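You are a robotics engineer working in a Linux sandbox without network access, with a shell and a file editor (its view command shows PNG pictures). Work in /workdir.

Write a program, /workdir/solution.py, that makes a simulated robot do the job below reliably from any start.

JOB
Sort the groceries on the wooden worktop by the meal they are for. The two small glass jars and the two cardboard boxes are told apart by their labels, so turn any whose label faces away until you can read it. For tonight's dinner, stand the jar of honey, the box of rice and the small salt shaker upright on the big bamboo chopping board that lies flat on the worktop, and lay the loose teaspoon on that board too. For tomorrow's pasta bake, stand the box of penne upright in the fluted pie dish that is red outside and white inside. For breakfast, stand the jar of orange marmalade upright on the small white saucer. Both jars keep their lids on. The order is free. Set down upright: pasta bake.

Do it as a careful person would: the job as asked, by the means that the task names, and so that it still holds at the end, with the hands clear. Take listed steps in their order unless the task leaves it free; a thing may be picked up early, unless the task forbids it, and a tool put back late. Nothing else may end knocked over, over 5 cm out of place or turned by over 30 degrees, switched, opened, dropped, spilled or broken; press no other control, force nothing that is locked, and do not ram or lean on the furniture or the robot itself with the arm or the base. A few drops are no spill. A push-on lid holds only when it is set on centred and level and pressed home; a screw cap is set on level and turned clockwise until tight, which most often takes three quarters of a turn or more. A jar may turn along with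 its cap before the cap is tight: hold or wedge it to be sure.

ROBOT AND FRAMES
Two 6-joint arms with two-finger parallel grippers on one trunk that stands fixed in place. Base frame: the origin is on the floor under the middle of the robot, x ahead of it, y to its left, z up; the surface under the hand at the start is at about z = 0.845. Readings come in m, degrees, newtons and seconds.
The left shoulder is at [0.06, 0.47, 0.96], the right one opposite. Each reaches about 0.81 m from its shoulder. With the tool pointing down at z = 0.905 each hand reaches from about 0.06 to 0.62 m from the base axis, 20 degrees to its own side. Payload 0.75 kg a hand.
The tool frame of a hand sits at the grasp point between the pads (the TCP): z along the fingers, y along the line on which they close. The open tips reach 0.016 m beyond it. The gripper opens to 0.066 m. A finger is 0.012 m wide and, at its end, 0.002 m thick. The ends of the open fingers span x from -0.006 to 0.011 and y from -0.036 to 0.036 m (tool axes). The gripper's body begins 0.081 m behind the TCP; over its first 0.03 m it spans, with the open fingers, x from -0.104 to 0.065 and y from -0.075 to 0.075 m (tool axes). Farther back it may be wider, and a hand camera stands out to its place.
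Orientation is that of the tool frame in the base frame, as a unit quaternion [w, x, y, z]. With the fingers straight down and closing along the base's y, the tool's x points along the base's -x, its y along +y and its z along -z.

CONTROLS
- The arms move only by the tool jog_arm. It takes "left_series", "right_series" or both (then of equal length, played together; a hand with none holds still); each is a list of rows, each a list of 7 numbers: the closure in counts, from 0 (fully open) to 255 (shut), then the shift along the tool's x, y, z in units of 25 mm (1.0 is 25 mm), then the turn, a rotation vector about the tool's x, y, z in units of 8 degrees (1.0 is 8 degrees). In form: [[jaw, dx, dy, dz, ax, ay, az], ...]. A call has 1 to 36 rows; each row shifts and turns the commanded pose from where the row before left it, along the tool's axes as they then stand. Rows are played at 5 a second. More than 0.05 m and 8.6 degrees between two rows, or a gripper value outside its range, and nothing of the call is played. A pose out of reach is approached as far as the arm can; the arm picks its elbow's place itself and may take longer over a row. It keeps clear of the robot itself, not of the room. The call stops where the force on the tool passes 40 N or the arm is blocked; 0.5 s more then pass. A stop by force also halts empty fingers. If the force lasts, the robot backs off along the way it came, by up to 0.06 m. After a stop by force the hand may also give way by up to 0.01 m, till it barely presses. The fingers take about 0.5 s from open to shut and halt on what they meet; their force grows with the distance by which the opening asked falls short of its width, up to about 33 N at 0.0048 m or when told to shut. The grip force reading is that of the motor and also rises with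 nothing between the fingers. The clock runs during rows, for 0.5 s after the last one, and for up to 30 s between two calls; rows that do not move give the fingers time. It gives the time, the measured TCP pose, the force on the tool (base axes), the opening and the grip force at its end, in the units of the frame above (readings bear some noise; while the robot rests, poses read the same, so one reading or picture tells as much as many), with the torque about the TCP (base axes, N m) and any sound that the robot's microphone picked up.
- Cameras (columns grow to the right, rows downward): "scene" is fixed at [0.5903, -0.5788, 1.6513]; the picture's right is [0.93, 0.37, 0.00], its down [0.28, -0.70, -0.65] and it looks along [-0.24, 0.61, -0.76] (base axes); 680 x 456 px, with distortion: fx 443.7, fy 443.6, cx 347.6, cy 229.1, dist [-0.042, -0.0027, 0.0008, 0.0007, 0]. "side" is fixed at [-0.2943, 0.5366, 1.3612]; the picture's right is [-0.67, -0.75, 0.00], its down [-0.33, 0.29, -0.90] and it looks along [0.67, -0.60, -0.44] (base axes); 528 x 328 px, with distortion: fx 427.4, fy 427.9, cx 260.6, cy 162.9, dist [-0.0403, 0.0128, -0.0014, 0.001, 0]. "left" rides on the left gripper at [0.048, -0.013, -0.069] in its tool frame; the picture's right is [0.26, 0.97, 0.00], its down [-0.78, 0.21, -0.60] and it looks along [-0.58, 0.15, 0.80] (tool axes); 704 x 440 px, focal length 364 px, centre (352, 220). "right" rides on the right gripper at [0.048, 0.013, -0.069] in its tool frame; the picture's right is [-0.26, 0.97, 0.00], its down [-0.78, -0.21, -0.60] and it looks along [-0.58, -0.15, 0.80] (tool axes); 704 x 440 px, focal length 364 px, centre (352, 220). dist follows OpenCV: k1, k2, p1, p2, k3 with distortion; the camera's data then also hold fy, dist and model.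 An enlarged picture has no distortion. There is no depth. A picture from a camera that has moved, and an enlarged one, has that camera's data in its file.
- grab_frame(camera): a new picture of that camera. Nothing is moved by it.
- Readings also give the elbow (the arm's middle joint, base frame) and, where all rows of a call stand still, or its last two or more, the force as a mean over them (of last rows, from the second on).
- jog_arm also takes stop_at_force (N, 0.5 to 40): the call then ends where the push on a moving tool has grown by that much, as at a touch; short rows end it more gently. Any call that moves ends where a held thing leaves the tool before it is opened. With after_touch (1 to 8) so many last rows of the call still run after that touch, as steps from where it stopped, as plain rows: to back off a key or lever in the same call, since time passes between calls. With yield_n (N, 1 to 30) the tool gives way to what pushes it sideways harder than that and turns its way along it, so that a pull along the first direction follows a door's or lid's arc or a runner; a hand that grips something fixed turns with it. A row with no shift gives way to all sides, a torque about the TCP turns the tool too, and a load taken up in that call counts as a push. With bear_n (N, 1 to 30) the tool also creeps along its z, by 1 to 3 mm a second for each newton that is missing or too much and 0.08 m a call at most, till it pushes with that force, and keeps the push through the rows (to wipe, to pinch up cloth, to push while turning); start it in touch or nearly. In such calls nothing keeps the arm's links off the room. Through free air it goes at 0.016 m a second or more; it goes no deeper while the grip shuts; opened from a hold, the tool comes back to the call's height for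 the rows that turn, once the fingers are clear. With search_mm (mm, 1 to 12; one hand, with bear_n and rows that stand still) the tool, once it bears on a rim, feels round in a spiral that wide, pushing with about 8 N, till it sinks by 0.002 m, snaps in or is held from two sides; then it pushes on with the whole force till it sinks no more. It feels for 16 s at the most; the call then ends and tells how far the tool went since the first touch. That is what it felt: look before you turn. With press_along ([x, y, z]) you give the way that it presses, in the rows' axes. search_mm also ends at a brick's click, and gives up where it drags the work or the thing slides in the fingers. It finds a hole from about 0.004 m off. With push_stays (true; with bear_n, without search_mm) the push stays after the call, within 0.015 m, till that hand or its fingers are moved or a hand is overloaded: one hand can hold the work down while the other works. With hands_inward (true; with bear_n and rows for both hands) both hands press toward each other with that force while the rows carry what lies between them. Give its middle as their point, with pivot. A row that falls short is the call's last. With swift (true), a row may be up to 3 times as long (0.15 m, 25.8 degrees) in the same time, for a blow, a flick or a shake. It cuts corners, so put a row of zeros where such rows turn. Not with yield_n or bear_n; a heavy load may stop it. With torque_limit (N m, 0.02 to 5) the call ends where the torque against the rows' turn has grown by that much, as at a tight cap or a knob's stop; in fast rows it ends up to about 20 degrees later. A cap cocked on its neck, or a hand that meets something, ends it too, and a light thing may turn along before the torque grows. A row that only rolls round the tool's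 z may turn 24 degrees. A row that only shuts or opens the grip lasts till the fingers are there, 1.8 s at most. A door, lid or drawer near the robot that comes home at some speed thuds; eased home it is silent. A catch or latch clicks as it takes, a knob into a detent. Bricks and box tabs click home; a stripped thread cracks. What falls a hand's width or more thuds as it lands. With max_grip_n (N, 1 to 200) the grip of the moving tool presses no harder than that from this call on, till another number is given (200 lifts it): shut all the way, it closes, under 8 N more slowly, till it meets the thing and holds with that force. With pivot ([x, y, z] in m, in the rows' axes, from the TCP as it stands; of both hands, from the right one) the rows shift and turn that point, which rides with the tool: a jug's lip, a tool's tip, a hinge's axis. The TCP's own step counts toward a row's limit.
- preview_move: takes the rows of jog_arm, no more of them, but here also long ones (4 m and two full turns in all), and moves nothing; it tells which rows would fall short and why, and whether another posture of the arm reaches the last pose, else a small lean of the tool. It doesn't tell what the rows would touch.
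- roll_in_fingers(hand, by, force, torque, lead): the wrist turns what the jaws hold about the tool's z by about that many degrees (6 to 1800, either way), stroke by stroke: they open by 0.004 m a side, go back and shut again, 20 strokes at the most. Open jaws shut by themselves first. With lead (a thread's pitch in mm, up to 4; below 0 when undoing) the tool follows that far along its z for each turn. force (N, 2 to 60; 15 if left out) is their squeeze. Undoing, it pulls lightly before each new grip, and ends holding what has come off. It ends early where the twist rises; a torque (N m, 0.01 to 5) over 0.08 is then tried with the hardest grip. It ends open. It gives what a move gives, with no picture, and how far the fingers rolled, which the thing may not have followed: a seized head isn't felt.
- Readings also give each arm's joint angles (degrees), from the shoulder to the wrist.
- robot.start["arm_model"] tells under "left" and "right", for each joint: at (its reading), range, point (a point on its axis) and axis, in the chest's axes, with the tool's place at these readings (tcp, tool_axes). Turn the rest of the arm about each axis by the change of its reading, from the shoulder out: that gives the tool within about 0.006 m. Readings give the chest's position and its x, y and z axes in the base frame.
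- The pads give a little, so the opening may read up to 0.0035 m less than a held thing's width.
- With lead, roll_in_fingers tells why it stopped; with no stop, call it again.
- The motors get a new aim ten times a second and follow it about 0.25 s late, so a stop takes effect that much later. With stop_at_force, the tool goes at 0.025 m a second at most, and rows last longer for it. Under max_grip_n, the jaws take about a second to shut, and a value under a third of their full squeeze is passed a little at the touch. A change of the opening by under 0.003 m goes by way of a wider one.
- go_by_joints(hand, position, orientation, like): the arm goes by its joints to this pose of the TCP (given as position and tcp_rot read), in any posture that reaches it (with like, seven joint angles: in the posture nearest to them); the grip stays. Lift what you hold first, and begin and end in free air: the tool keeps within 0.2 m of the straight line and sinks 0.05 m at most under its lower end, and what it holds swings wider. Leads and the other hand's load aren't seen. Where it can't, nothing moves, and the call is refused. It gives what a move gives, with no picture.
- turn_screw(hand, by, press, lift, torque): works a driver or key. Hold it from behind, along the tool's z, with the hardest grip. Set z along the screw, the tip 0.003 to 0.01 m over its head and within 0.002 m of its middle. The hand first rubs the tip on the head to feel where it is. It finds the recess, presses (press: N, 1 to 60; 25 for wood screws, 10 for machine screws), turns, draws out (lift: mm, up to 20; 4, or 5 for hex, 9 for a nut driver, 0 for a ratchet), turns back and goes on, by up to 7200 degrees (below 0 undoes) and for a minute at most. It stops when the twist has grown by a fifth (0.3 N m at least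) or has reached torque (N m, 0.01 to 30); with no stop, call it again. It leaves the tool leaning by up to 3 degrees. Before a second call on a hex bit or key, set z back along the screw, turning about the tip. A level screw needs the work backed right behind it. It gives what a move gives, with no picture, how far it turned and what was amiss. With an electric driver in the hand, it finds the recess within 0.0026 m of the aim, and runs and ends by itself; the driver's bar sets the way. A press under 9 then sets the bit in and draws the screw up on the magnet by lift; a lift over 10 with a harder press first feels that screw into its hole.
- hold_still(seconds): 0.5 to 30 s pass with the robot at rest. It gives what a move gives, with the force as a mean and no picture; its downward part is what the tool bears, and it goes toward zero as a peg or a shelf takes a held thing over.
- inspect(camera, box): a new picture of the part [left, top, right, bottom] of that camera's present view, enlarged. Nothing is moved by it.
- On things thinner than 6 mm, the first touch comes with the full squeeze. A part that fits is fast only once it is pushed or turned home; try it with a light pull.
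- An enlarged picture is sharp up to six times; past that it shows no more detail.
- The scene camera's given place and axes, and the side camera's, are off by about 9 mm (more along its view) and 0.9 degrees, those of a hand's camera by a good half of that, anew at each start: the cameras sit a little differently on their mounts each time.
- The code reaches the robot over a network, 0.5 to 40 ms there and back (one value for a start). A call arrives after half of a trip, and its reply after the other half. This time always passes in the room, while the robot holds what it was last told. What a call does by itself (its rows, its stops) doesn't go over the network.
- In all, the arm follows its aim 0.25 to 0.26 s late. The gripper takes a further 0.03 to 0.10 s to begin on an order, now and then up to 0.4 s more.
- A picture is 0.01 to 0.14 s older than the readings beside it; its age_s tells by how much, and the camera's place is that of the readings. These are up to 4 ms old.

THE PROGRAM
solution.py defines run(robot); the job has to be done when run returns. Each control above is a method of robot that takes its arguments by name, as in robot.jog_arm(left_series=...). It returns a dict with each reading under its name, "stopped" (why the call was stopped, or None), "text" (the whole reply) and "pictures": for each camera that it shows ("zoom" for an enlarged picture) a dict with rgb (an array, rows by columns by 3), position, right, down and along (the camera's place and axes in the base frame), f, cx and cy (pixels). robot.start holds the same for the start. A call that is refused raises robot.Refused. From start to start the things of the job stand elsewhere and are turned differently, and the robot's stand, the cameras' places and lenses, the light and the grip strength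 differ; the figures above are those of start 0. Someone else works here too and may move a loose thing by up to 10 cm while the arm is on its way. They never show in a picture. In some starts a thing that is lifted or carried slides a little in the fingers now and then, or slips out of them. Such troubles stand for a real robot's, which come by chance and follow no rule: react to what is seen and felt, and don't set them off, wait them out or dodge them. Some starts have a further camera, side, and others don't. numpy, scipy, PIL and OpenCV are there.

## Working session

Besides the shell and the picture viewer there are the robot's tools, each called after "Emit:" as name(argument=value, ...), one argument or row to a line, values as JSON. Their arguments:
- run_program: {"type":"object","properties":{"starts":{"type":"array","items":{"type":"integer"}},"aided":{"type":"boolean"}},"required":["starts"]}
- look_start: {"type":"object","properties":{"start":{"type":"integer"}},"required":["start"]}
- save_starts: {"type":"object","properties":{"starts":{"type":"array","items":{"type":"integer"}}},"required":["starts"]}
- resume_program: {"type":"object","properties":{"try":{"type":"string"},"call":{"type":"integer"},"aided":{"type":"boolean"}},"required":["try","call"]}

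Start 0 reads:
time_s: 0.0
left_position: [0.346, 0.2354, 1.0918]
left_tcp_rot: [-0.004, 0.001, 1.0, 0.003]
left_ft_force: [0.0, 0.5, 1.1]
left_ft_torque: [0.0, 0.01, 0.01]
left_gripper_width: 0.0661
left_grip_force: 0.1
left_joint angles: [39.4, 2.8, 0.0, 80.6, 0.0, 97.3, 39.2]
left_elbow: [0.1182, 0.4228, 1.2563]
right_position: [0.2887, -0.0333, 1.09]
right_tcp_rot: [-0.003, 0.0, 1.0, -0.006]
right_ft_force: [-0.3, -0.1, -0.7]
right_ft_torque: [0.02, 0.02, -0.01]
right_gripper_width: 0.0662
right_grip_force: 0.1
right_joint angles: [62.4, 34.5, 0.0, 32.6, 0.0, 113.6, 62.3]
right_elbow: [0.1602, -0.2741, 1.1763]
chest position: [0.0001, -0.0001, 0.9599]
chest axes: [[1.0, -0.0002, 0.0], [0.0002, 1.0, 0.0], [0.0, 0.0, 1.0]]
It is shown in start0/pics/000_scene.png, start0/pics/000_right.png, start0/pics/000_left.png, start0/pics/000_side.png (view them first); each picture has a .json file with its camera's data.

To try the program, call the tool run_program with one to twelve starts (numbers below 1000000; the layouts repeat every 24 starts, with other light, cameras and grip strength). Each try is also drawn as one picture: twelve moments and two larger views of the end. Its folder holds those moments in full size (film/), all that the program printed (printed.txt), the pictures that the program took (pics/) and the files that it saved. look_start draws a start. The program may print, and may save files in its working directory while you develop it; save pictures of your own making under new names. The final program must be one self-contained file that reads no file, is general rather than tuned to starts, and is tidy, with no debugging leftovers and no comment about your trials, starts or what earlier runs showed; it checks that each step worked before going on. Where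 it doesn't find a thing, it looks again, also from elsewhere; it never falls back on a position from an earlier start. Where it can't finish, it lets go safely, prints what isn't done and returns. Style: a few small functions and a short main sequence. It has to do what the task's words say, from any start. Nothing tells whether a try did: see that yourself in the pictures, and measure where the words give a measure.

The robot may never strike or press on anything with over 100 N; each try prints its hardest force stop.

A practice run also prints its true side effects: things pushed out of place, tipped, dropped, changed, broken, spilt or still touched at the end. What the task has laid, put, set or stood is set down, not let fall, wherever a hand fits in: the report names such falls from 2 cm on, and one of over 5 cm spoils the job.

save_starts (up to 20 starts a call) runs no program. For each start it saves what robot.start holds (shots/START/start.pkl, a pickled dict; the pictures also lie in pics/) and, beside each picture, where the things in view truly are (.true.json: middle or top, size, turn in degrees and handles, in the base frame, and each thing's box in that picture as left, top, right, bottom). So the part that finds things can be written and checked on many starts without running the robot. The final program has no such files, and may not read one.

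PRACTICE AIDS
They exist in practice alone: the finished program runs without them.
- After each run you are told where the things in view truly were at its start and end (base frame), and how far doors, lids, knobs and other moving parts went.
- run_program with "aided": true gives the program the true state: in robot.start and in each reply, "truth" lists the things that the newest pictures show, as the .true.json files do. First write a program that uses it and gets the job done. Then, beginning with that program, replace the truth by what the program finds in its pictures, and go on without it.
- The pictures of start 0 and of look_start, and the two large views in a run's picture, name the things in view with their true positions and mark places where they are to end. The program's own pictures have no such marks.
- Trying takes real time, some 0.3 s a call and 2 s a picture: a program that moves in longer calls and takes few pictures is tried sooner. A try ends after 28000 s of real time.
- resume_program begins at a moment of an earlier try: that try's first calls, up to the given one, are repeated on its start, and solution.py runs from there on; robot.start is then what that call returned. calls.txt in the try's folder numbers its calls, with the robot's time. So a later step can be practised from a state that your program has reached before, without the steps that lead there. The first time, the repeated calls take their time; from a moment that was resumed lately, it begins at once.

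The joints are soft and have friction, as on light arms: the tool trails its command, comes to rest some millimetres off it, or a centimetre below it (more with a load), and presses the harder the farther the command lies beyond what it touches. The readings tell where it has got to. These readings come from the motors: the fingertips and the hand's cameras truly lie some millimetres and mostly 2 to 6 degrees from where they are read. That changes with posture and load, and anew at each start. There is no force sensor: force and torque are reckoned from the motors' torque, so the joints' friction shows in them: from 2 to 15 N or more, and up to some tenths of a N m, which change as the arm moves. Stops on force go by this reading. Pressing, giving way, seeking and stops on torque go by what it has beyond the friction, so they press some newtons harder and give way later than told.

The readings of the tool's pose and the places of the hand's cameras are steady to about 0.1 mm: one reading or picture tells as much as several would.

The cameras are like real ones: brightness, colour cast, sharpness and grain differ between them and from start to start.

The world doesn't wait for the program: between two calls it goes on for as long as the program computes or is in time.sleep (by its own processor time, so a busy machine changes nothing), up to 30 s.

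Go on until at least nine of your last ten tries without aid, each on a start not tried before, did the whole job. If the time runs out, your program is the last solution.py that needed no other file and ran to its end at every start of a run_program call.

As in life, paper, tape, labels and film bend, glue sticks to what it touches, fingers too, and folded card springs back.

```bash
cd /workdir; ls -laR . | head -50; for f in start0/pics/*.json; do echo $f; cat $f; echo; done; nproc; free -g; python3 -c "import cv2, numpy, scipy, sys; print(cv2.__version__, numpy.__version__, scipy.__version__, sys.version)"; pip list 2>/dev/null
```

```text
.:
total 16
drwxr-xr-x  4 agent agent 4096 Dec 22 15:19 .
drwxr-xr-x 22 root  root  4096 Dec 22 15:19 ..
drwxr-xr-x  2 agent agent 4096 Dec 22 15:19 pics
drwxr-xr-x  3 agent agent 4096 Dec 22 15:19 start0

./pics:
total 8
drwxr-xr-x 2 agent agent 4096 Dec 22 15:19 .
drwxr-xr-x 4 agent agent 4096 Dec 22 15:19 ..

./start0:
total 12
drwxr-xr-x 3 agent agent 4096 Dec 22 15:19 .
drwxr-xr-x 4 agent agent 4096 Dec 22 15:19 ..
drwxr-xr-x 2 agent agent 4096 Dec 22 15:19 pics

./start0/pics:
total 1652
drwxr-xr-x 2 agent agent   4096 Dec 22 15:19 .
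drwxr-xr-x 3 agent agent   4096 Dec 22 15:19 ..
-rw-r--r-- 1 agent agent    198 Jan  1  1970 000_left.json
-rw-r--r-- 1 agent agent 447374 Jan  1  1970 000_left.png
-rw-r--r-- 1 agent agent    200 Jan  1  1970 000_right.json
-rw-r--r-- 1 agent agent 468273 Jan  1  1970 000_right.png
-rw-r--r-- 1 agent agent    274 Jan  1  1970 000_scene.json
-rw-r--r-- 1 agent agent 476515 Jan  1  1970 000_scene.png
-rw-r--r-- 1 agent agent    276 Jan  1  1970 000_side.json
-rw-r--r-- 1 agent agent 263580 Jan  1  1970 000_side.png
start0/pics/000_left.json
{"position": [0.2985, 0.2224, 1.1609], "right": [-0.2547, 0.9669, 0.0084], "down": [0.7809, 0.2006, 0.5915], "along": [0.5703, 0.1573, -0.8062], "f": 364.3, "cx": 352.0, "cy": 220.0, "age_s": 0.023}
start0/pics/000_right.json
{"position": [0.2406, -0.0195, 1.1599], "right": [0.2547, 0.967, -0.0132], "down": [0.7798, -0.1973, 0.5941], "along": [0.5719, -0.1616, -0.8043], "f": 364.3, "cx": 352.0, "cy": 220.0, "age_s": 0.025}
start0/pics/000_scene.json
{"position": [0.5903, -0.5788, 1.6513], "right": [0.9278, 0.373, 0.0], "down": [0.2824, -0.7026, -0.6532], "along": [-0.2436, 0.606, -0.7572], "f": 443.7, "cx": 347.6, "cy": 229.1, "fy": 443.6, "dist": [-0.042, -0.0027, 0.0008, 0.0007, 0], "model": "radial", "age_s": 0.023}
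start0/pics/000_side.json
{"position": [-0.2943, 0.5366, 1.3612], "right": [-0.6666, -0.7454, 0.0], "down": [-0.3267, 0.2922, -0.8988], "along": [0.67, -0.5992, -0.4383], "f": 427.4, "cx": 260.6, "cy": 162.9, "fy": 427.9, "dist": [-0.0403, 0.0128, -0.0014, 0.001, 0], "model": "radial", "age_s": 0.022}
2
               total        used        free      shared  buff/cache   available
Mem:               3           0           3           0           0           3
Swap:              0           0           0
4.12.0 2.3.5 1.16.1 3.13.15 (main, Aug  5 2026, 12:25:43) [GCC 15.3.0]
```

View /workdir/start0/pics/000_scene.png

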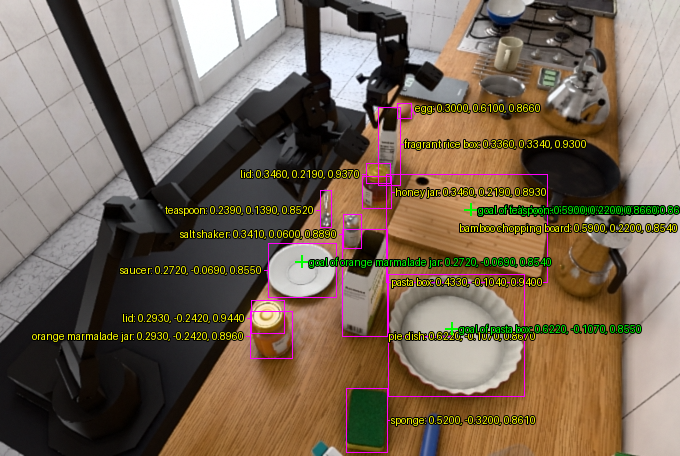

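View /workdir/start0/pics/000_right.png

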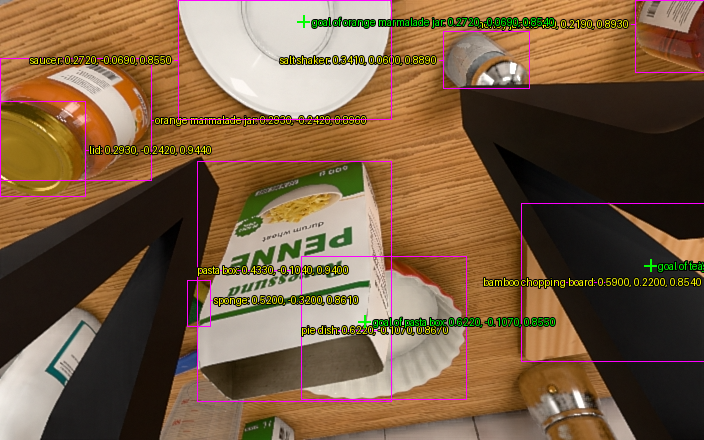

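View /workdir/start0/pics/000_left.png

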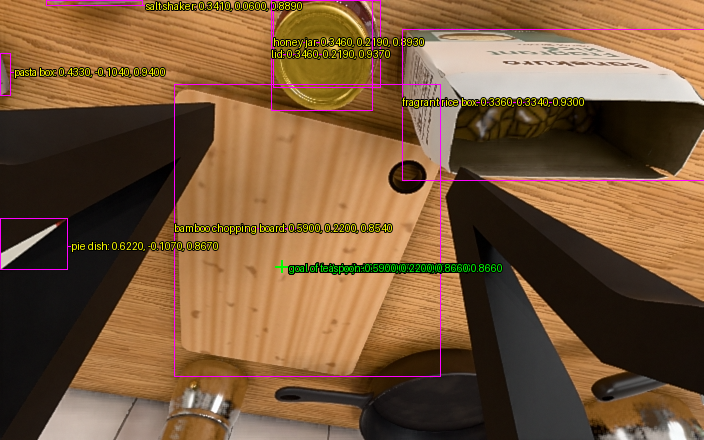

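View /workdir/start0/pics/000_side.png

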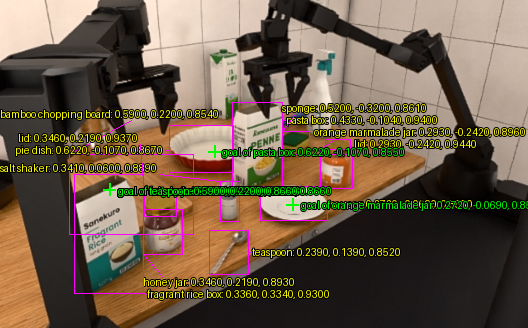

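Emit:
save_starts(
  starts=[0,1,2,3,4,5,6,7,8,9,10,11,12,13,14,15,16,17,18,19],
)

```text
shots/0: start.pkl, pics/000_scene.true.json, pics/000_right.true.json, pics/000_left.true.json, pics/000_side.true.json
shots/1: start.pkl, pics/000_scene.true.json, pics/000_right.true.json, pics/000_left.true.json, pics/000_side.true.json
shots/2: start.pkl, pics/000_scene.true.json, pics/000_right.true.json, pics/000_left.true.json, pics/000_side.true.json
shots/3: start.pkl, pics/000_scene.true.json, pics/000_right.true.json, pics/000_left.true.json, pics/000_side.true.json
shots/4: start.pkl, pics/000_scene.true.json, pics/000_right.true.json, pics/000_left.true.json, pics/000_side.true.json
shots/5: start.pkl, pics/000_scene.true.json, pics/000_right.true.json, pics/000_left.true.json, pics/000_side.true.json
shots/6: start.pkl, pics/000_scene.true.json, pics/000_right.true.json, pics/000_left.true.json, pics/000_side.true.json
shots/7: start.pkl, pics/000_scene.true.json, pics/000_right.true.json, pics/000_left.true.json, pics/000_side.true.json
shots/8: start.pkl, pics/000_scene.true.json, pics/000_right.true.json, pics/000_left.true.json, pics/000_side.true.json
shots/9: start.pkl, pics/000_scene.true.json, pics/000_right.true.json, pics/000_left.true.json, pics/000_side.true.json
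shots/10: start.pkl, pics/000_scene.true.json, pics/000_right.true.json, pics/000_left.true.json, pics/000_side.true.json
shots/11: start.pkl, pics/000_scene.true.json, pics/000_right.true.json, pics/000_left.true.json, pics/000_side.true.json
shots/12: start.pkl, pics/000_scene.true.json, pics/000_right.true.json, pics/000_left.true.json, pics/000_side.true.json
shots/13: start.pkl, pics/000_scene.true.json, pics/000_right.true.json, pics/000_left.true.json, pics/000_side.true.json
shots/14: start.pkl, pics/000_scene.true.json, pics/000_right.true.json, pics/000_left.true.json, pics/000_side.true.json
shots/15: start.pkl, pics/000_scene.true.json, pics/000_right.true.json, pics/000_left.true.json, pics/000_side.true.json
shots/16: start.pkl, pics/000_scene.true.json, pics/000_right.true.json, pics/000_left.true.json, pics/000_side.true.json
shots/17: start.pkl, pics/000_scene.true.json, pics/000_right.true.json, pics/000_left.true.json, pics/000_side.true.json
shots/18: start.pkl, pics/000_scene.true.json, pics/000_right.true.json, pics/000_left.true.json, pics/000_side.true.json
shots/19: start.pkl, pics/000_scene.true.json, pics/000_right.true.json, pics/000_left.true.json, pics/000_side.true.json
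```

```bash
cd /workdir; ls -la shots/0 shots/0/pics; cat shots/0/pics/000_scene.true.json; python3 -c "
import pickle
d=pickle.load(open('shots/0/start.pkl','rb'))
for k,v in d.items():
    if k=='pictures':
        for c,p in v.items(): print(c,{a:(b if a!='rgb' else b.shape) for a,b in p.items()})
    else: print(k,v)
"
```

```text
shots/0:
total 3248
drwxr-xr-x  3 agent agent    4096 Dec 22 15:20 .
drwxr-xr-x 22 agent agent    4096 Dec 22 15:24 ..
drwxr-xr-x  2 agent agent    4096 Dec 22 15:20 pics
-rw-r--r--  1 agent agent 3313635 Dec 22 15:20 start.pkl

shots/0/pics:
total 1616
drwxr-xr-x 2 agent agent   4096 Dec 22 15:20 .
drwxr-xr-x 3 agent agent   4096 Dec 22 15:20 ..
-rw-r--r-- 1 agent agent    198 Jan  1  1970 000_left.json
-rw-r--r-- 1 agent agent 441330 Jan  1  1970 000_left.png
-rw-r--r-- 1 agent agent   2121 Jan  1  1970 000_left.true.json
-rw-r--r-- 1 agent agent    200 Jan  1  1970 000_right.json
-rw-r--r-- 1 agent agent 459612 Jan  1  1970 000_right.png
-rw-r--r-- 1 agent agent   2186 Jan  1  1970 000_right.true.json
-rw-r--r-- 1 agent agent    274 Jan  1  1970 000_scene.json
-rw-r--r-- 1 agent agent 452544 Jan  1  1970 000_scene.png
-rw-r--r-- 1 agent agent   2315 Jan  1  1970 000_scene.true.json
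-rw-r--r-- 1 agent agent    276 Jan  1  1970 000_side.json
-rw-r--r-- 1 agent agent 250667 Jan  1  1970 000_side.png
-rw-r--r-- 1 agent agent   2284 Jan  1  1970 000_side.true.json
{"time_s": 0.0, "things": [{"name": "honey jar", "centre": [0.346, 0.219, 0.893], "size": [0.07, 0.07, 0.096], "yaw": -96.0, "tilt": 0, "foot_top_z": [0.845, 0.941], "box": [362, 176, 391, 208]}, {"name": "bamboo chopping board", "centre": [0.59, 0.22, 0.854], "size": [0.238, 0.018, 0.36], "yaw": -90.0, "tilt": 90, "foot_top_z": [0.845, 0.863], "box": [386, 174, 547, 282]}, {"name": "fragrant rice box", "centre": [0.336, 0.334, 0.93], "size": [0.115, 0.048, 0.17], "yaw": -77.0, "tilt": 0, "foot_top_z": [0.845, 1.015], "box": [378, 107, 400, 185]}, {"name": "salt shaker", "centre": [0.341, 0.06, 0.889], "size": [0.042, 0.042, 0.088], "yaw": -16.0, "tilt": 0, "foot_top_z": [0.845, 0.933], "box": [343, 214, 361, 248]}, {"name": "teaspoon", "centre": [0.239, 0.139, 0.852], "size": [0.14, 0.029, 0.014], "yaw": -67.0, "tilt": 0, "foot_top_z": [0.845, 0.859], "handles": [[0.231, 0.157, 0.852]], "box": [320, 190, 331, 227]}, {"name": "pasta box", "centre": [0.433, -0.104, 0.94], "size": [0.122, 0.056, 0.19], "yaw": 92.0, "tilt": 0, "foot_top_z": [0.845, 1.035], "box": [342, 229, 387, 336]}, {"name": "pie dish", "centre": [0.622, -0.107, 0.867], "size": [0.252, 0.254, 0.045], "yaw": 179.0, "tilt": 0, "foot_top_z": [0.845, 0.89], "box": [388, 274, 524, 396]}, {"name": "orange marmalade jar", "centre": [0.293, -0.242, 0.896], "size": [0.072, 0.072, 0.103], "yaw": 141.0, "tilt": 0, "foot_top_z": [0.845, 0.948], "box": [250, 311, 292, 358]}, {"name": "saucer", "centre": [0.272, -0.069, 0.855], "size": [0.15, 0.148, 0.02], "yaw": -7.0, "tilt": 0, "foot_top_z": [0.845, 0.865], "box": [268, 243, 336, 297]}, {"name":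 "lid", "centre": [0.346, 0.219, 0.937], "size": [0.06, 0.059, 0.014], "yaw": -96.0, "tilt": 0, "foot_top_z": [0.93, 0.944], "box": [366, 163, 390, 183]}, {"name": "lid", "centre": [0.293, -0.242, 0.944], "size": [0.061, 0.061, 0.014], "yaw": 141.0, "tilt": 0, "foot_top_z": [0.937, 0.951], "box": [251, 300, 284, 333]}, {"name": "sponge", "centre": [0.52, -0.32, 0.861], "corners": [[0.56, -0.356, 0.848], [0.537, -0.269, 0.848], [0.479, -0.285, 0.848], [0.503, -0.371, 0.874]], "top_z": 0.877, "box": [346, 388, 387, 452]}, {"name": "egg", "centre": [0.3, 0.61, 0.866], "size": [0.056, 0.043, 0.042], "yaw": -90.0, "tilt": 0, "foot_top_z": [0.845, 0.887], "box": [397, 103, 411, 118]}]}stopped None
text time_s: 0.0
left_position: [0.346, 0.2354, 1.0918]
left_tcp_rot: [-0.004, 0.001, 1.0, 0.003]
left_ft_force: [0.0, 0.5, 1.1]
left_ft_torque: [0.0, 0.01, 0.01]
left_gripper_width: 0.0661
left_grip_force: 0.1
left_joint angles: [39.4, 2.8, 0.0, 80.6, 0.0, 97.3, 39.2]
left_elbow: [0.1182, 0.4228, 1.2563]
right_position: [0.2887, -0.0333, 1.09]
right_tcp_rot: [-0.003, 0.0, 1.0, -0.006]
right_ft_force: [-0.3, -0.1, -0.7]
right_ft_torque: [0.02, 0.02, -0.01]
right_gripper_width: 0.0662
right_grip_force: 0.1
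right_joint angles: [62.4, 34.5, 0.0, 32.6, 0.0, 113.6, 62.3]
right_elbow: [0.1602, -0.2741, 1.1763]
chest position: [0.0001, -0.0001, 0.9599]
chest axes: [[1.0, -0.0002, 0.0], [0.0002, 1.0, 0.0], [0.0, 0.0, 1.0]]
time_s 0.0
left_position [0.346, 0.2354, 1.0918]
left_tcp_rot [-0.004, 0.001, 1.0, 0.003]
left_ft_force [0.0, 0.5, 1.1]
left_ft_torque [0.0, 0.01, 0.01]
left_gripper_width 0.0661
left_grip_force 0.1
left_joint angles [39.4, 2.8, 0.0, 80.6, 0.0, 97.3, 39.2]
left_elbow [0.1182, 0.4228, 1.2563]
right_position [0.2887, -0.0333, 1.09]
right_tcp_rot [-0.003, 0.0, 1.0, -0.006]
right_ft_force [-0.3, -0.1, -0.7]
right_ft_torque [0.02, 0.02, -0.01]
right_gripper_width 0.0662
right_grip_force 0.1
right_joint angles [62.4, 34.5, 0.0, 32.6, 0.0, 113.6, 62.3]
right_elbow [0.1602, -0.2741, 1.1763]
chest position [0.0001, -0.0001, 0.9599]
chest axes [[1.0, -0.0002, 0.0], [0.0002, 1.0, 0.0], [0.0, 0.0, 1.0]]
scene {'position': array([ 0.5903, -0.5788,  1.6513]), 'right': array([0.9278, 0.373 , 0.    ]), 'down': array([ 0.2824, -0.7026, -0.6532]), 'along': array([-0.2436,  0.606 , -0.7572]), 'f': 443.7, 'cx': 347.6, 'cy': 229.1, 'fy': 443.6, 'dist': array([-0.042 , -0.0027,  0.0008,  0.0007,  0.    ]), 'model': 'radial', 'age_s': 0.023, 'rgb': (456, 680, 3)}
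right {'position': array([ 0.2406, -0.0195,  1.1599]), 'right': array([ 0.2547,  0.967 , -0.0132]), 'down': array([ 0.7798, -0.1973,  0.5941]), 'along': array([ 0.5719, -0.1616, -0.8043]), 'f': 364.3, 'cx': 352.0, 'cy': 220.0, 'age_s': 0.025, 'rgb': (440, 704, 3)}
left {'position': array([0.2985, 0.2224, 1.1609]), 'right': array([-0.2547,  0.9669,  0.0084]), 'down': array([0.7809, 0.2006, 0.5915]), 'along': array([ 0.5703,  0.1573, -0.8062]), 'f': 364.3, 'cx': 352.0, 'cy': 220.0, 'age_s': 0.023, 'rgb': (440, 704, 3)}
side {'position': array([-0.2943,  0.5366,  1.3612]), 'right': array([-0.6666, -0.7454,  0.    ]), 'down': array([-0.3267,  0.2922, -0.8988]), 'along': array([ 0.67  , -0.5992, -0.4383]), 'f': 427.4, 'cx': 260.6, 'cy': 162.9, 'fy': 427.9, 'dist': array([-0.0403,  0.0128, -0.0014,  0.001 ,  0.    ]), 'model': 'radial', 'age_s': 0.022, 'rgb': (328, 528, 3)}
arm_model {'left': {'at': [39.37, 2.8, 0.0, 80.56, -0.01, 97.26, 39.22], 'range': [[-175.0, 175.0], [-104.0, 70.0], [0.0, 0.0], [2.0, 178.0], [-175.0, 175.0], [-105.0, 126.0], [-175.0, 175.0]], 'point': [[0.06, 0.47, -0.048], [0.06, 0.47, 0.0], [0.06, 0.47, 0.0], [0.1173, 0.423, 0.2967], [0.2709, 0.297, 0.3199], [0.3477, 0.234, 0.3314], [0.3468, 0.2347, 0.2267]], 'axis': [[0.0, 0.0, -1.0], [0.6343, 0.7731, 0.0], [0.0, 0.0, 0.0], [0.6343, 0.7731, 0.0], [-0.7679, 0.6301, -0.1156], [0.6343, 0.7731, 0.0001], [0.0083, -0.007, 0.9999]], 'slides': [False, False, False, False, False, False, False], 'tcp': [0.3461, 0.2354, 0.1317], 'tool_axes': [[-1.0, 0.0017, 0.0076], [0.0018, 1.0, 0.007], [-0.0075, 0.007, -0.9999]]}, 'right': {'at': [62.36, 34.53, 0.0, 32.62, 0.01, 113.61, 62.28], 'range': [[-175.0, 175.0], [-104.0, 70.0], [0.0, 0.0], [2.0, 178.0], [-175.0, 175.0], [-105.0, 126.0], [-175.0, 175.0]], 'point': [[0.06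, -0.47, -0.0481], [0.06, -0.47, 0.0], [0.06, -0.47, 0.0], [0.1616, -0.2759, 0.2134], [0.2471, -0.1126, 0.291], [0.2899, -0.031, 0.3299], [0.2892, -0.0322, 0.2251]], 'axis': [[0.0, 0.0, 1.0], [-0.8859, 0.4639, 0.0], [0.0, 0.0, 0.0], [-0.8859, 0.4639, 0.0], [0.4275, 0.8164, 0.3883], [-0.8859, 0.4638, 0.0002], [-0.0063, -0.0116, -0.9999]], 'slides': [False, False, False, False, False, False, False], 'tcp': [0.2887, -0.0333, 0.1301], 'tool_axes': [[-1.0, -0.0008, 0.0055], [-0.0008, 0.9999, -0.0116], [-0.0055, -0.0116, -0.9999]]}}
```

Emit:
save_starts(
  starts=[20,21,22,23,24,25,26,27],
)

```text
shots/20: start.pkl, pics/000_scene.true.json, pics/000_right.true.json, pics/000_left.true.json, pics/000_side.true.json
shots/21: start.pkl, pics/000_scene.true.json, pics/000_right.true.json, pics/000_left.true.json, pics/000_side.true.json
shots/22: start.pkl, pics/000_scene.true.json, pics/000_right.true.json, pics/000_left.true.json, pics/000_side.true.json
shots/23: start.pkl, pics/000_scene.true.json, pics/000_right.true.json, pics/000_left.true.json, pics/000_side.true.json
shots/24: start.pkl, pics/000_scene.true.json, pics/000_right.true.json, pics/000_left.true.json, pics/000_side.true.json
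shots/25: start.pkl, pics/000_scene.true.json, pics/000_right.true.json, pics/000_left.true.json, pics/000_side.true.json
shots/26: start.pkl, pics/000_scene.true.json, pics/000_right.true.json, pics/000_left.true.json, pics/000_side.true.json
shots/27: start.pkl, pics/000_scene.true.json, pics/000_right.true.json, pics/000_left.true.json, pics/000_side.true.json
```

```bash
cd /workdir; mkdir -p dev view; cat > dev/montage.py <<'E'
import sys, cv2, numpy as np
def montage(ims, cols, out, scale=1.0, labels=None):
    ims=[cv2.imread(i) if isinstance(i,str) else i.copy() for i in ims]
    h=max(i.shape[0] for i in ims); w=max(i.shape[1] for i in ims)
    rows=(len(ims)+cols-1)//cols
    M=np.zeros((rows*h,cols*w,3),np.uint8)
    for k,i in enumerate(ims):
        if i.ndim==2: i=cv2.cvtColor(i,cv2.COLOR_GRAY2BGR)
        if labels: cv2.putText(i,str(labels[k]),(5,22),0,0.7,(0,0,0),4); cv2.putText(i,str(labels[k]),(5,22),0,0.7,(0,255,255),2)
        M[(k//cols)*h:(k//cols)*h+i.shape[0],(k%cols)*w:(k%cols)*w+i.shape[1]]=i
    if scale!=1: M=cv2.resize(M,None,fx=scale,fy=scale,interpolation=cv2.INTER_AREA if scale<1 else cv2.INTER_CUBIC)
    cv2.imwrite(out,M)
if __name__=='__main__':
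    out,cols,scale=sys.argv[1],int(sys.argv[2]),float(sys.argv[3])
    fs=sys.argv[4:]
    montage(fs,cols,out,scale,[f.replace('shots/','').replace('/pics/',' ').replace('.png','')[-28:] for f in fs])
E
for g in 0 1 2 3; do python3 dev/montage.py view/sc$g.jpg 3 1 $(for i in $(seq $((g*6)) $((g*6+5))); do echo shots/$i/pics/000_scene.png; done); done
python3 - <<'E'
import json,glob,pickle
for s in range(28):
    T={}
    for f in glob.glob(f'shots/{s}/pics/*.true.json'):
        for t in json.load(open(f))['things']:
            T[(t['name'],tuple(t['centre']))]=t
    d=pickle.load(open(f'shots/{s}/start.pkl','rb'))
    print(s, list(d['pictures']), d['pictures']['scene']['position'], d['left_position'], d['right_position'], d['chest position'])
    if s<4:
      for k,t in sorted(T.items()): print('    ',t['name'],t['centre'],t.get('size'),t.get('yaw'),t.get('foot_top_z'))
E
```

```text
0 ['scene', 'right', 'left', 'side'] [ 0.5903 -0.5788  1.6513] [0.346, 0.2354, 1.0918] [0.2887, -0.0333, 1.09] [0.0001, -0.0001, 0.9599]
     bamboo chopping board [0.59, 0.22, 0.854] [0.238, 0.018, 0.36] -90.0 [0.845, 0.863]
     egg [0.3, 0.61, 0.866] [0.056, 0.043, 0.042] -90.0 [0.845, 0.887]
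     fragrant rice box [0.336, 0.334, 0.93] [0.115, 0.048, 0.17] -77.0 [0.845, 1.015]
     honey jar [0.346, 0.219, 0.893] [0.07, 0.07, 0.096] -96.0 [0.845, 0.941]
     lid [0.293, -0.242, 0.944] [0.061, 0.061, 0.014] 141.0 [0.937, 0.951]
     lid [0.346, 0.219, 0.937] [0.06, 0.059, 0.014] -96.0 [0.93, 0.944]
     orange marmalade jar [0.293, -0.242, 0.896] [0.072, 0.072, 0.103] 141.0 [0.845, 0.948]
     pasta box [0.433, -0.104, 0.94] [0.122, 0.056, 0.19] 92.0 [0.845, 1.035]
     pie dish [0.622, -0.107, 0.867] [0.252, 0.254, 0.045] 179.0 [0.845, 0.89]
     salt shaker [0.341, 0.06, 0.889] [0.042, 0.042, 0.088] -16.0 [0.845, 0.933]
     saucer [0.272, -0.069, 0.855] [0.15, 0.148, 0.02] -7.0 [0.845, 0.865]
     sponge [0.52, -0.32, 0.861] None None None
     teaspoon [0.239, 0.139, 0.852] [0.14, 0.029, 0.014] -67.0 [0.845, 0.859]
1 ['scene', 'right', 'left', 'side'] [-0.1188  0.0091  1.4973] [0.3154, 0.275, 1.0923] [0.2859, -0.0512, 1.0905] [-0.0001, 0.0001, 0.96]
     bamboo chopping board [0.59, 0.22, 0.854] [0.238, 0.018, 0.36] -90.0 [0.845, 0.863]
     egg [0.3, 0.61, 0.866] [0.056, 0.043, 0.042] -90.0 [0.845, 0.887]
     fragrant rice box [0.389, 0.41, 0.93] [0.115, 0.048, 0.17] -145.0 [0.845, 1.015]
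     honey jar [0.343, 0.193, 0.893] [0.07, 0.07, 0.096] 170.0 [0.845, 0.941]
     lid [0.256, -0.16, 0.944] [0.061, 0.061, 0.014] -78.0 [0.937, 0.951]
     lid [0.343, 0.193, 0.937] [0.06, 0.059, 0.014] 170.0 [0.93, 0.944]
     orange marmalade jar [0.256, -0.16, 0.896] [0.072, 0.072, 0.103] -78.0 [0.845, 0.948]
     pasta box [0.42, -0.11, 0.94] [0.122, 0.056, 0.19] -90.0 [0.845, 1.035]
     pie dish [0.636, -0.073, 0.867] [0.252, 0.254, 0.045] -175.0 [0.845, 0.89]
     salt shaker [0.422, 0.065, 0.889] [0.042, 0.042, 0.088] 4.0 [0.845, 0.933]
     saucer [0.3, 0.0, 0.855] [0.15, 0.148, 0.02] -90.0 [0.845, 0.865]
     sponge [0.52, -0.32, 0.861] None None None
     teaspoon [0.258, 0.261, 0.852] [0.14, 0.029, 0.014] 81.0 [0.845, 0.859]
2 ['scene', 'right', 'left', 'side'] [0.7568 0.6329 1.5668] [0.2825, 0.2146, 1.1284] [0.2871, -0.0436, 1.09] [0.0, 0.0001, 0.9598]
     bamboo chopping board [0.59, 0.22, 0.854] [0.238, 0.018, 0.36] -90.0 [0.845, 0.863]
     fragrant rice box [0.323, 0.305, 0.93] [0.115, 0.048, 0.17] 16.0 [0.845, 1.015]
     honey jar [0.33, 0.2, 0.893] [0.07, 0.07, 0.096] 15.0 [0.845, 0.941]
     lid [0.268, -0.247, 0.944] [0.061, 0.061, 0.014] -83.0 [0.937, 0.951]
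     lid [0.33, 0.2, 0.937] [0.06, 0.059, 0.014] 15.0 [0.93, 0.944]
     orange marmalade jar [0.268, -0.247, 0.896] [0.072, 0.072, 0.103] -83.0 [0.845, 0.948]
     pasta box [0.426, -0.155, 0.94] [0.122, 0.056, 0.19] 97.0 [0.845, 1.035]
     pie dish [0.61, -0.11, 0.867] [0.252, 0.254, 0.045] -90.0 [0.845, 0.89]
     salt shaker [0.39, 0.0, 0.889] [0.042, 0.042, 0.088] -100.0 [0.845, 0.933]
     saucer [0.266, 0.015, 0.855] [0.15, 0.148, 0.02] -4.0 [0.845, 0.865]
     sponge [0.52, -0.32, 0.861] None None None
     teaspoon [0.246, 0.18, 0.852] [0.14, 0.029, 0.014] -101.0 [0.845, 0.859]
3 ['scene', 'right', 'left', 'side'] [-0.125   0.0208  1.4915] [0.3541, 0.3001, 1.0921] [0.3006, -0.4705, 1.1577] [-0.0001, 0.0, 0.9601]
     bamboo chopping board [0.59, 0.22, 0.854] [0.238, 0.018, 0.36] -90.0 [0.845, 0.863]
     egg [0.3, 0.61, 0.866] [0.056, 0.043, 0.042] -90.0 [0.845, 0.887]
     fragrant rice box [0.309, 0.375, 0.93] [0.115, 0.048, 0.17] 48.0 [0.845, 1.015]
     honey jar [0.36, 0.2, 0.893] [0.07, 0.07, 0.096] -90.0 [0.845, 0.941]
     lid [0.266, -0.167, 0.944] [0.061, 0.061, 0.014] -16.0 [0.937, 0.951]
     lid [0.36, 0.2, 0.937] [0.06, 0.059, 0.014] -90.0 [0.93, 0.944]
     orange marmalade jar [0.266, -0.167, 0.896] [0.072, 0.072, 0.103] -16.0 [0.845, 0.948]
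     pasta box [0.432, -0.017, 0.94] [0.122, 0.056, 0.19] -106.0 [0.845, 1.035]
     pie dish [0.64, -0.11, 0.867] [0.252, 0.254, 0.045] -180.0 [0.845, 0.89]
     salt shaker [0.356, 0.125, 0.889] [0.042, 0.042, 0.088] 66.0 [0.845, 0.933]
     saucer [0.3, 0.0, 0.855] [0.15, 0.148, 0.02] -90.0 [0.845, 0.865]
     sponge [0.52, -0.32, 0.861] None None None
     spray bottle [0.55, -0.47, 0.98] [0.111, 0.058, 0.27] -20.0 [0.845, 1.115]
     spray bottle trigger [0.516, -0.457, 1.07] None None None
     teaspoon [0.236, 0.174, 0.852] [0.14, 0.029, 0.014] 87.0 [0.845, 0.859]
4 ['scene', 'right', 'left', 'side'] [-0.1198  0.012   1.4962] [0.2968, 0.1939, 1.0923] [0.2804, -0.0745, 1.0895] [0.0001, 0.0002, 0.96]
5 ['scene', 'right', 'left', 'side'] [0.1436 0.8384 1.4885] [0.3029, 0.1847, 1.0917] [0.287, -0.0452, 1.0901] [-0.0, 0.0, 0.96]
6 ['scene', 'right', 'left', 'side'] [ 0.3721 -0.906   1.8286] [0.2608, 0.1273, 1.0908] [0.2808, -0.0733, 1.1178] [0.0001, 0.0001, 0.96]
7 ['scene', 'right', 'left', 'side'] [ 0.357  -0.6525  1.5987] [0.3973, 0.3109, 1.0923] [0.2871, -0.0422, 1.0899] [-0.0, 0.0002, 0.9599]
8 ['scene', 'right', 'left', 'side'] [ 0.5698 -0.5469  1.6492] [0.312, 0.1687, 1.0911] [0.2861, -0.0484, 1.0898] [-0.0001, 0.0002, 0.9601]
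9 ['scene', 'right', 'left', 'side'] [-0.1252  0.0068  1.4882] [0.2706, 0.1056, 1.091] [0.278, -0.0825, 1.0904] [0.0002, 0.0, 0.9601]
10 ['scene', 'right', 'left', 'side'] [0.4169 0.5976 1.8414] [0.2714, 0.1035, 1.0909] [0.2646, -0.1186, 1.0919] [-0.0001, -0.0001, 0.96]
11 ['scene', 'right', 'left', 'side'] [-1.1450e-01 -5.0000e-04  1.5037e+00] [0.2819, 0.0708, 1.0901] [0.2681, -0.1112, 1.0914] [0.0001, -0.0002, 0.9601]
12 ['scene', 'right', 'left', 'side'] [-0.1176  0.01    1.4994] [0.2958, 0.196, 1.1306] [0.2788, -0.0803, 1.0902] [0.0001, -0.0002, 0.96]
13 ['scene', 'right', 'left', 'side'] [-0.1213  0.0109  1.4939] [0.3169, 0.2731, 1.1411] [0.2815, -0.0707, 1.0905] [-0.0001, 0.0, 0.96]
14 ['scene', 'right', 'left', 'side'] [0.1533 0.7213 1.4417] [0.288, 0.2068, 1.1438] [0.2799, -0.0765, 1.0904] [0.0001, -0.0, 0.9601]
15 ['scene', 'right', 'left', 'side'] [-1.2720e-01  7.0000e-04  1.4855e+00] [0.311, 0.1693, 1.0912] [0.2743, -0.0936, 1.0906] [-0.0003, 0.0001, 0.9602]
16 ['scene', 'right', 'left', 'side'] [-0.118  -0.0079  1.4985] [0.3061, 0.1791, 1.1326] [0.2735, -0.0977, 1.1252] [0.0, 0.0, 0.9598]
17 ['scene', 'right', 'left', 'side'] [ 0.6841 -0.7343  1.9675] [0.3587, 0.2854, 1.0917] [0.2882, -0.0349, 1.0903] [-0.0001, 0.0002, 0.96]
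18 ['scene', 'right', 'left', 'side'] [0.7233 0.6499 1.5735] [0.3089, 0.2823, 1.0928] [0.3003, -0.4704, 1.1578] [-0.0, 0.0002, 0.9602]
19 ['scene', 'right', 'left', 'side'] [ 0.7272 -0.7611  1.9609] [0.3633, 0.2629, 1.0914] [0.287, -0.0433, 1.0896] [0.0001, -0.0001, 0.9599]
20 ['scene', 'right', 'left', 'side'] [-0.1301  0.0132  1.4836] [0.2601, 0.1296, 1.0917] [0.2751, -0.0923, 1.1255] [0.0001, -0.0002, 0.96]
21 ['scene', 'right', 'left', 'side'] [-1.2380e-01 -3.0000e-04  1.4897e+00] [0.3132, 0.166, 1.0909] [0.2751, -0.0917, 1.0912] [-0.0001, -0.0001, 0.96]
22 ['scene', 'right', 'left', 'side'] [0.6719 0.7772 1.4989] [0.3141, 0.1647, 1.0911] [0.2764, -0.0879, 1.0903] [-0.0001, -0.0, 0.9598]
23 ['scene', 'right', 'left', 'side'] [ 0.4845 -0.5497  1.7129] [0.3006, 0.1886, 1.0912] [0.2722, -0.1005, 1.0915] [-0.0, 0.0001, 0.9598]
24 ['scene', 'right', 'left', 'side'] [-0.1217  0.0243  1.4974] [0.3269, 0.2615, 1.0918] [0.2865, -0.0473, 1.0903] [-0.0, -0.0001, 0.9602]
25 ['scene', 'right', 'left', 'side'] [-0.3364  0.5808  1.9759] [0.2816, 0.2157, 1.1457] [0.2891, -0.0254, 1.0899] [-0.0001, 0.0001, 0.9601]
26 ['scene', 'right', 'left', 'side'] [-0.1279  0.0181  1.4871] [0.3444, 0.2389, 1.0911] [0.2843, -0.059, 1.0906] [0.0001, -0.0, 0.9599]
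27 ['scene', 'right', 'left', 'side'] [-0.1194  0.0253  1.5014] [0.3718, 0.3439, 1.0925] [0.3007, -0.4703, 1.1578] [-0.0001, -0.0001, 0.96]
```

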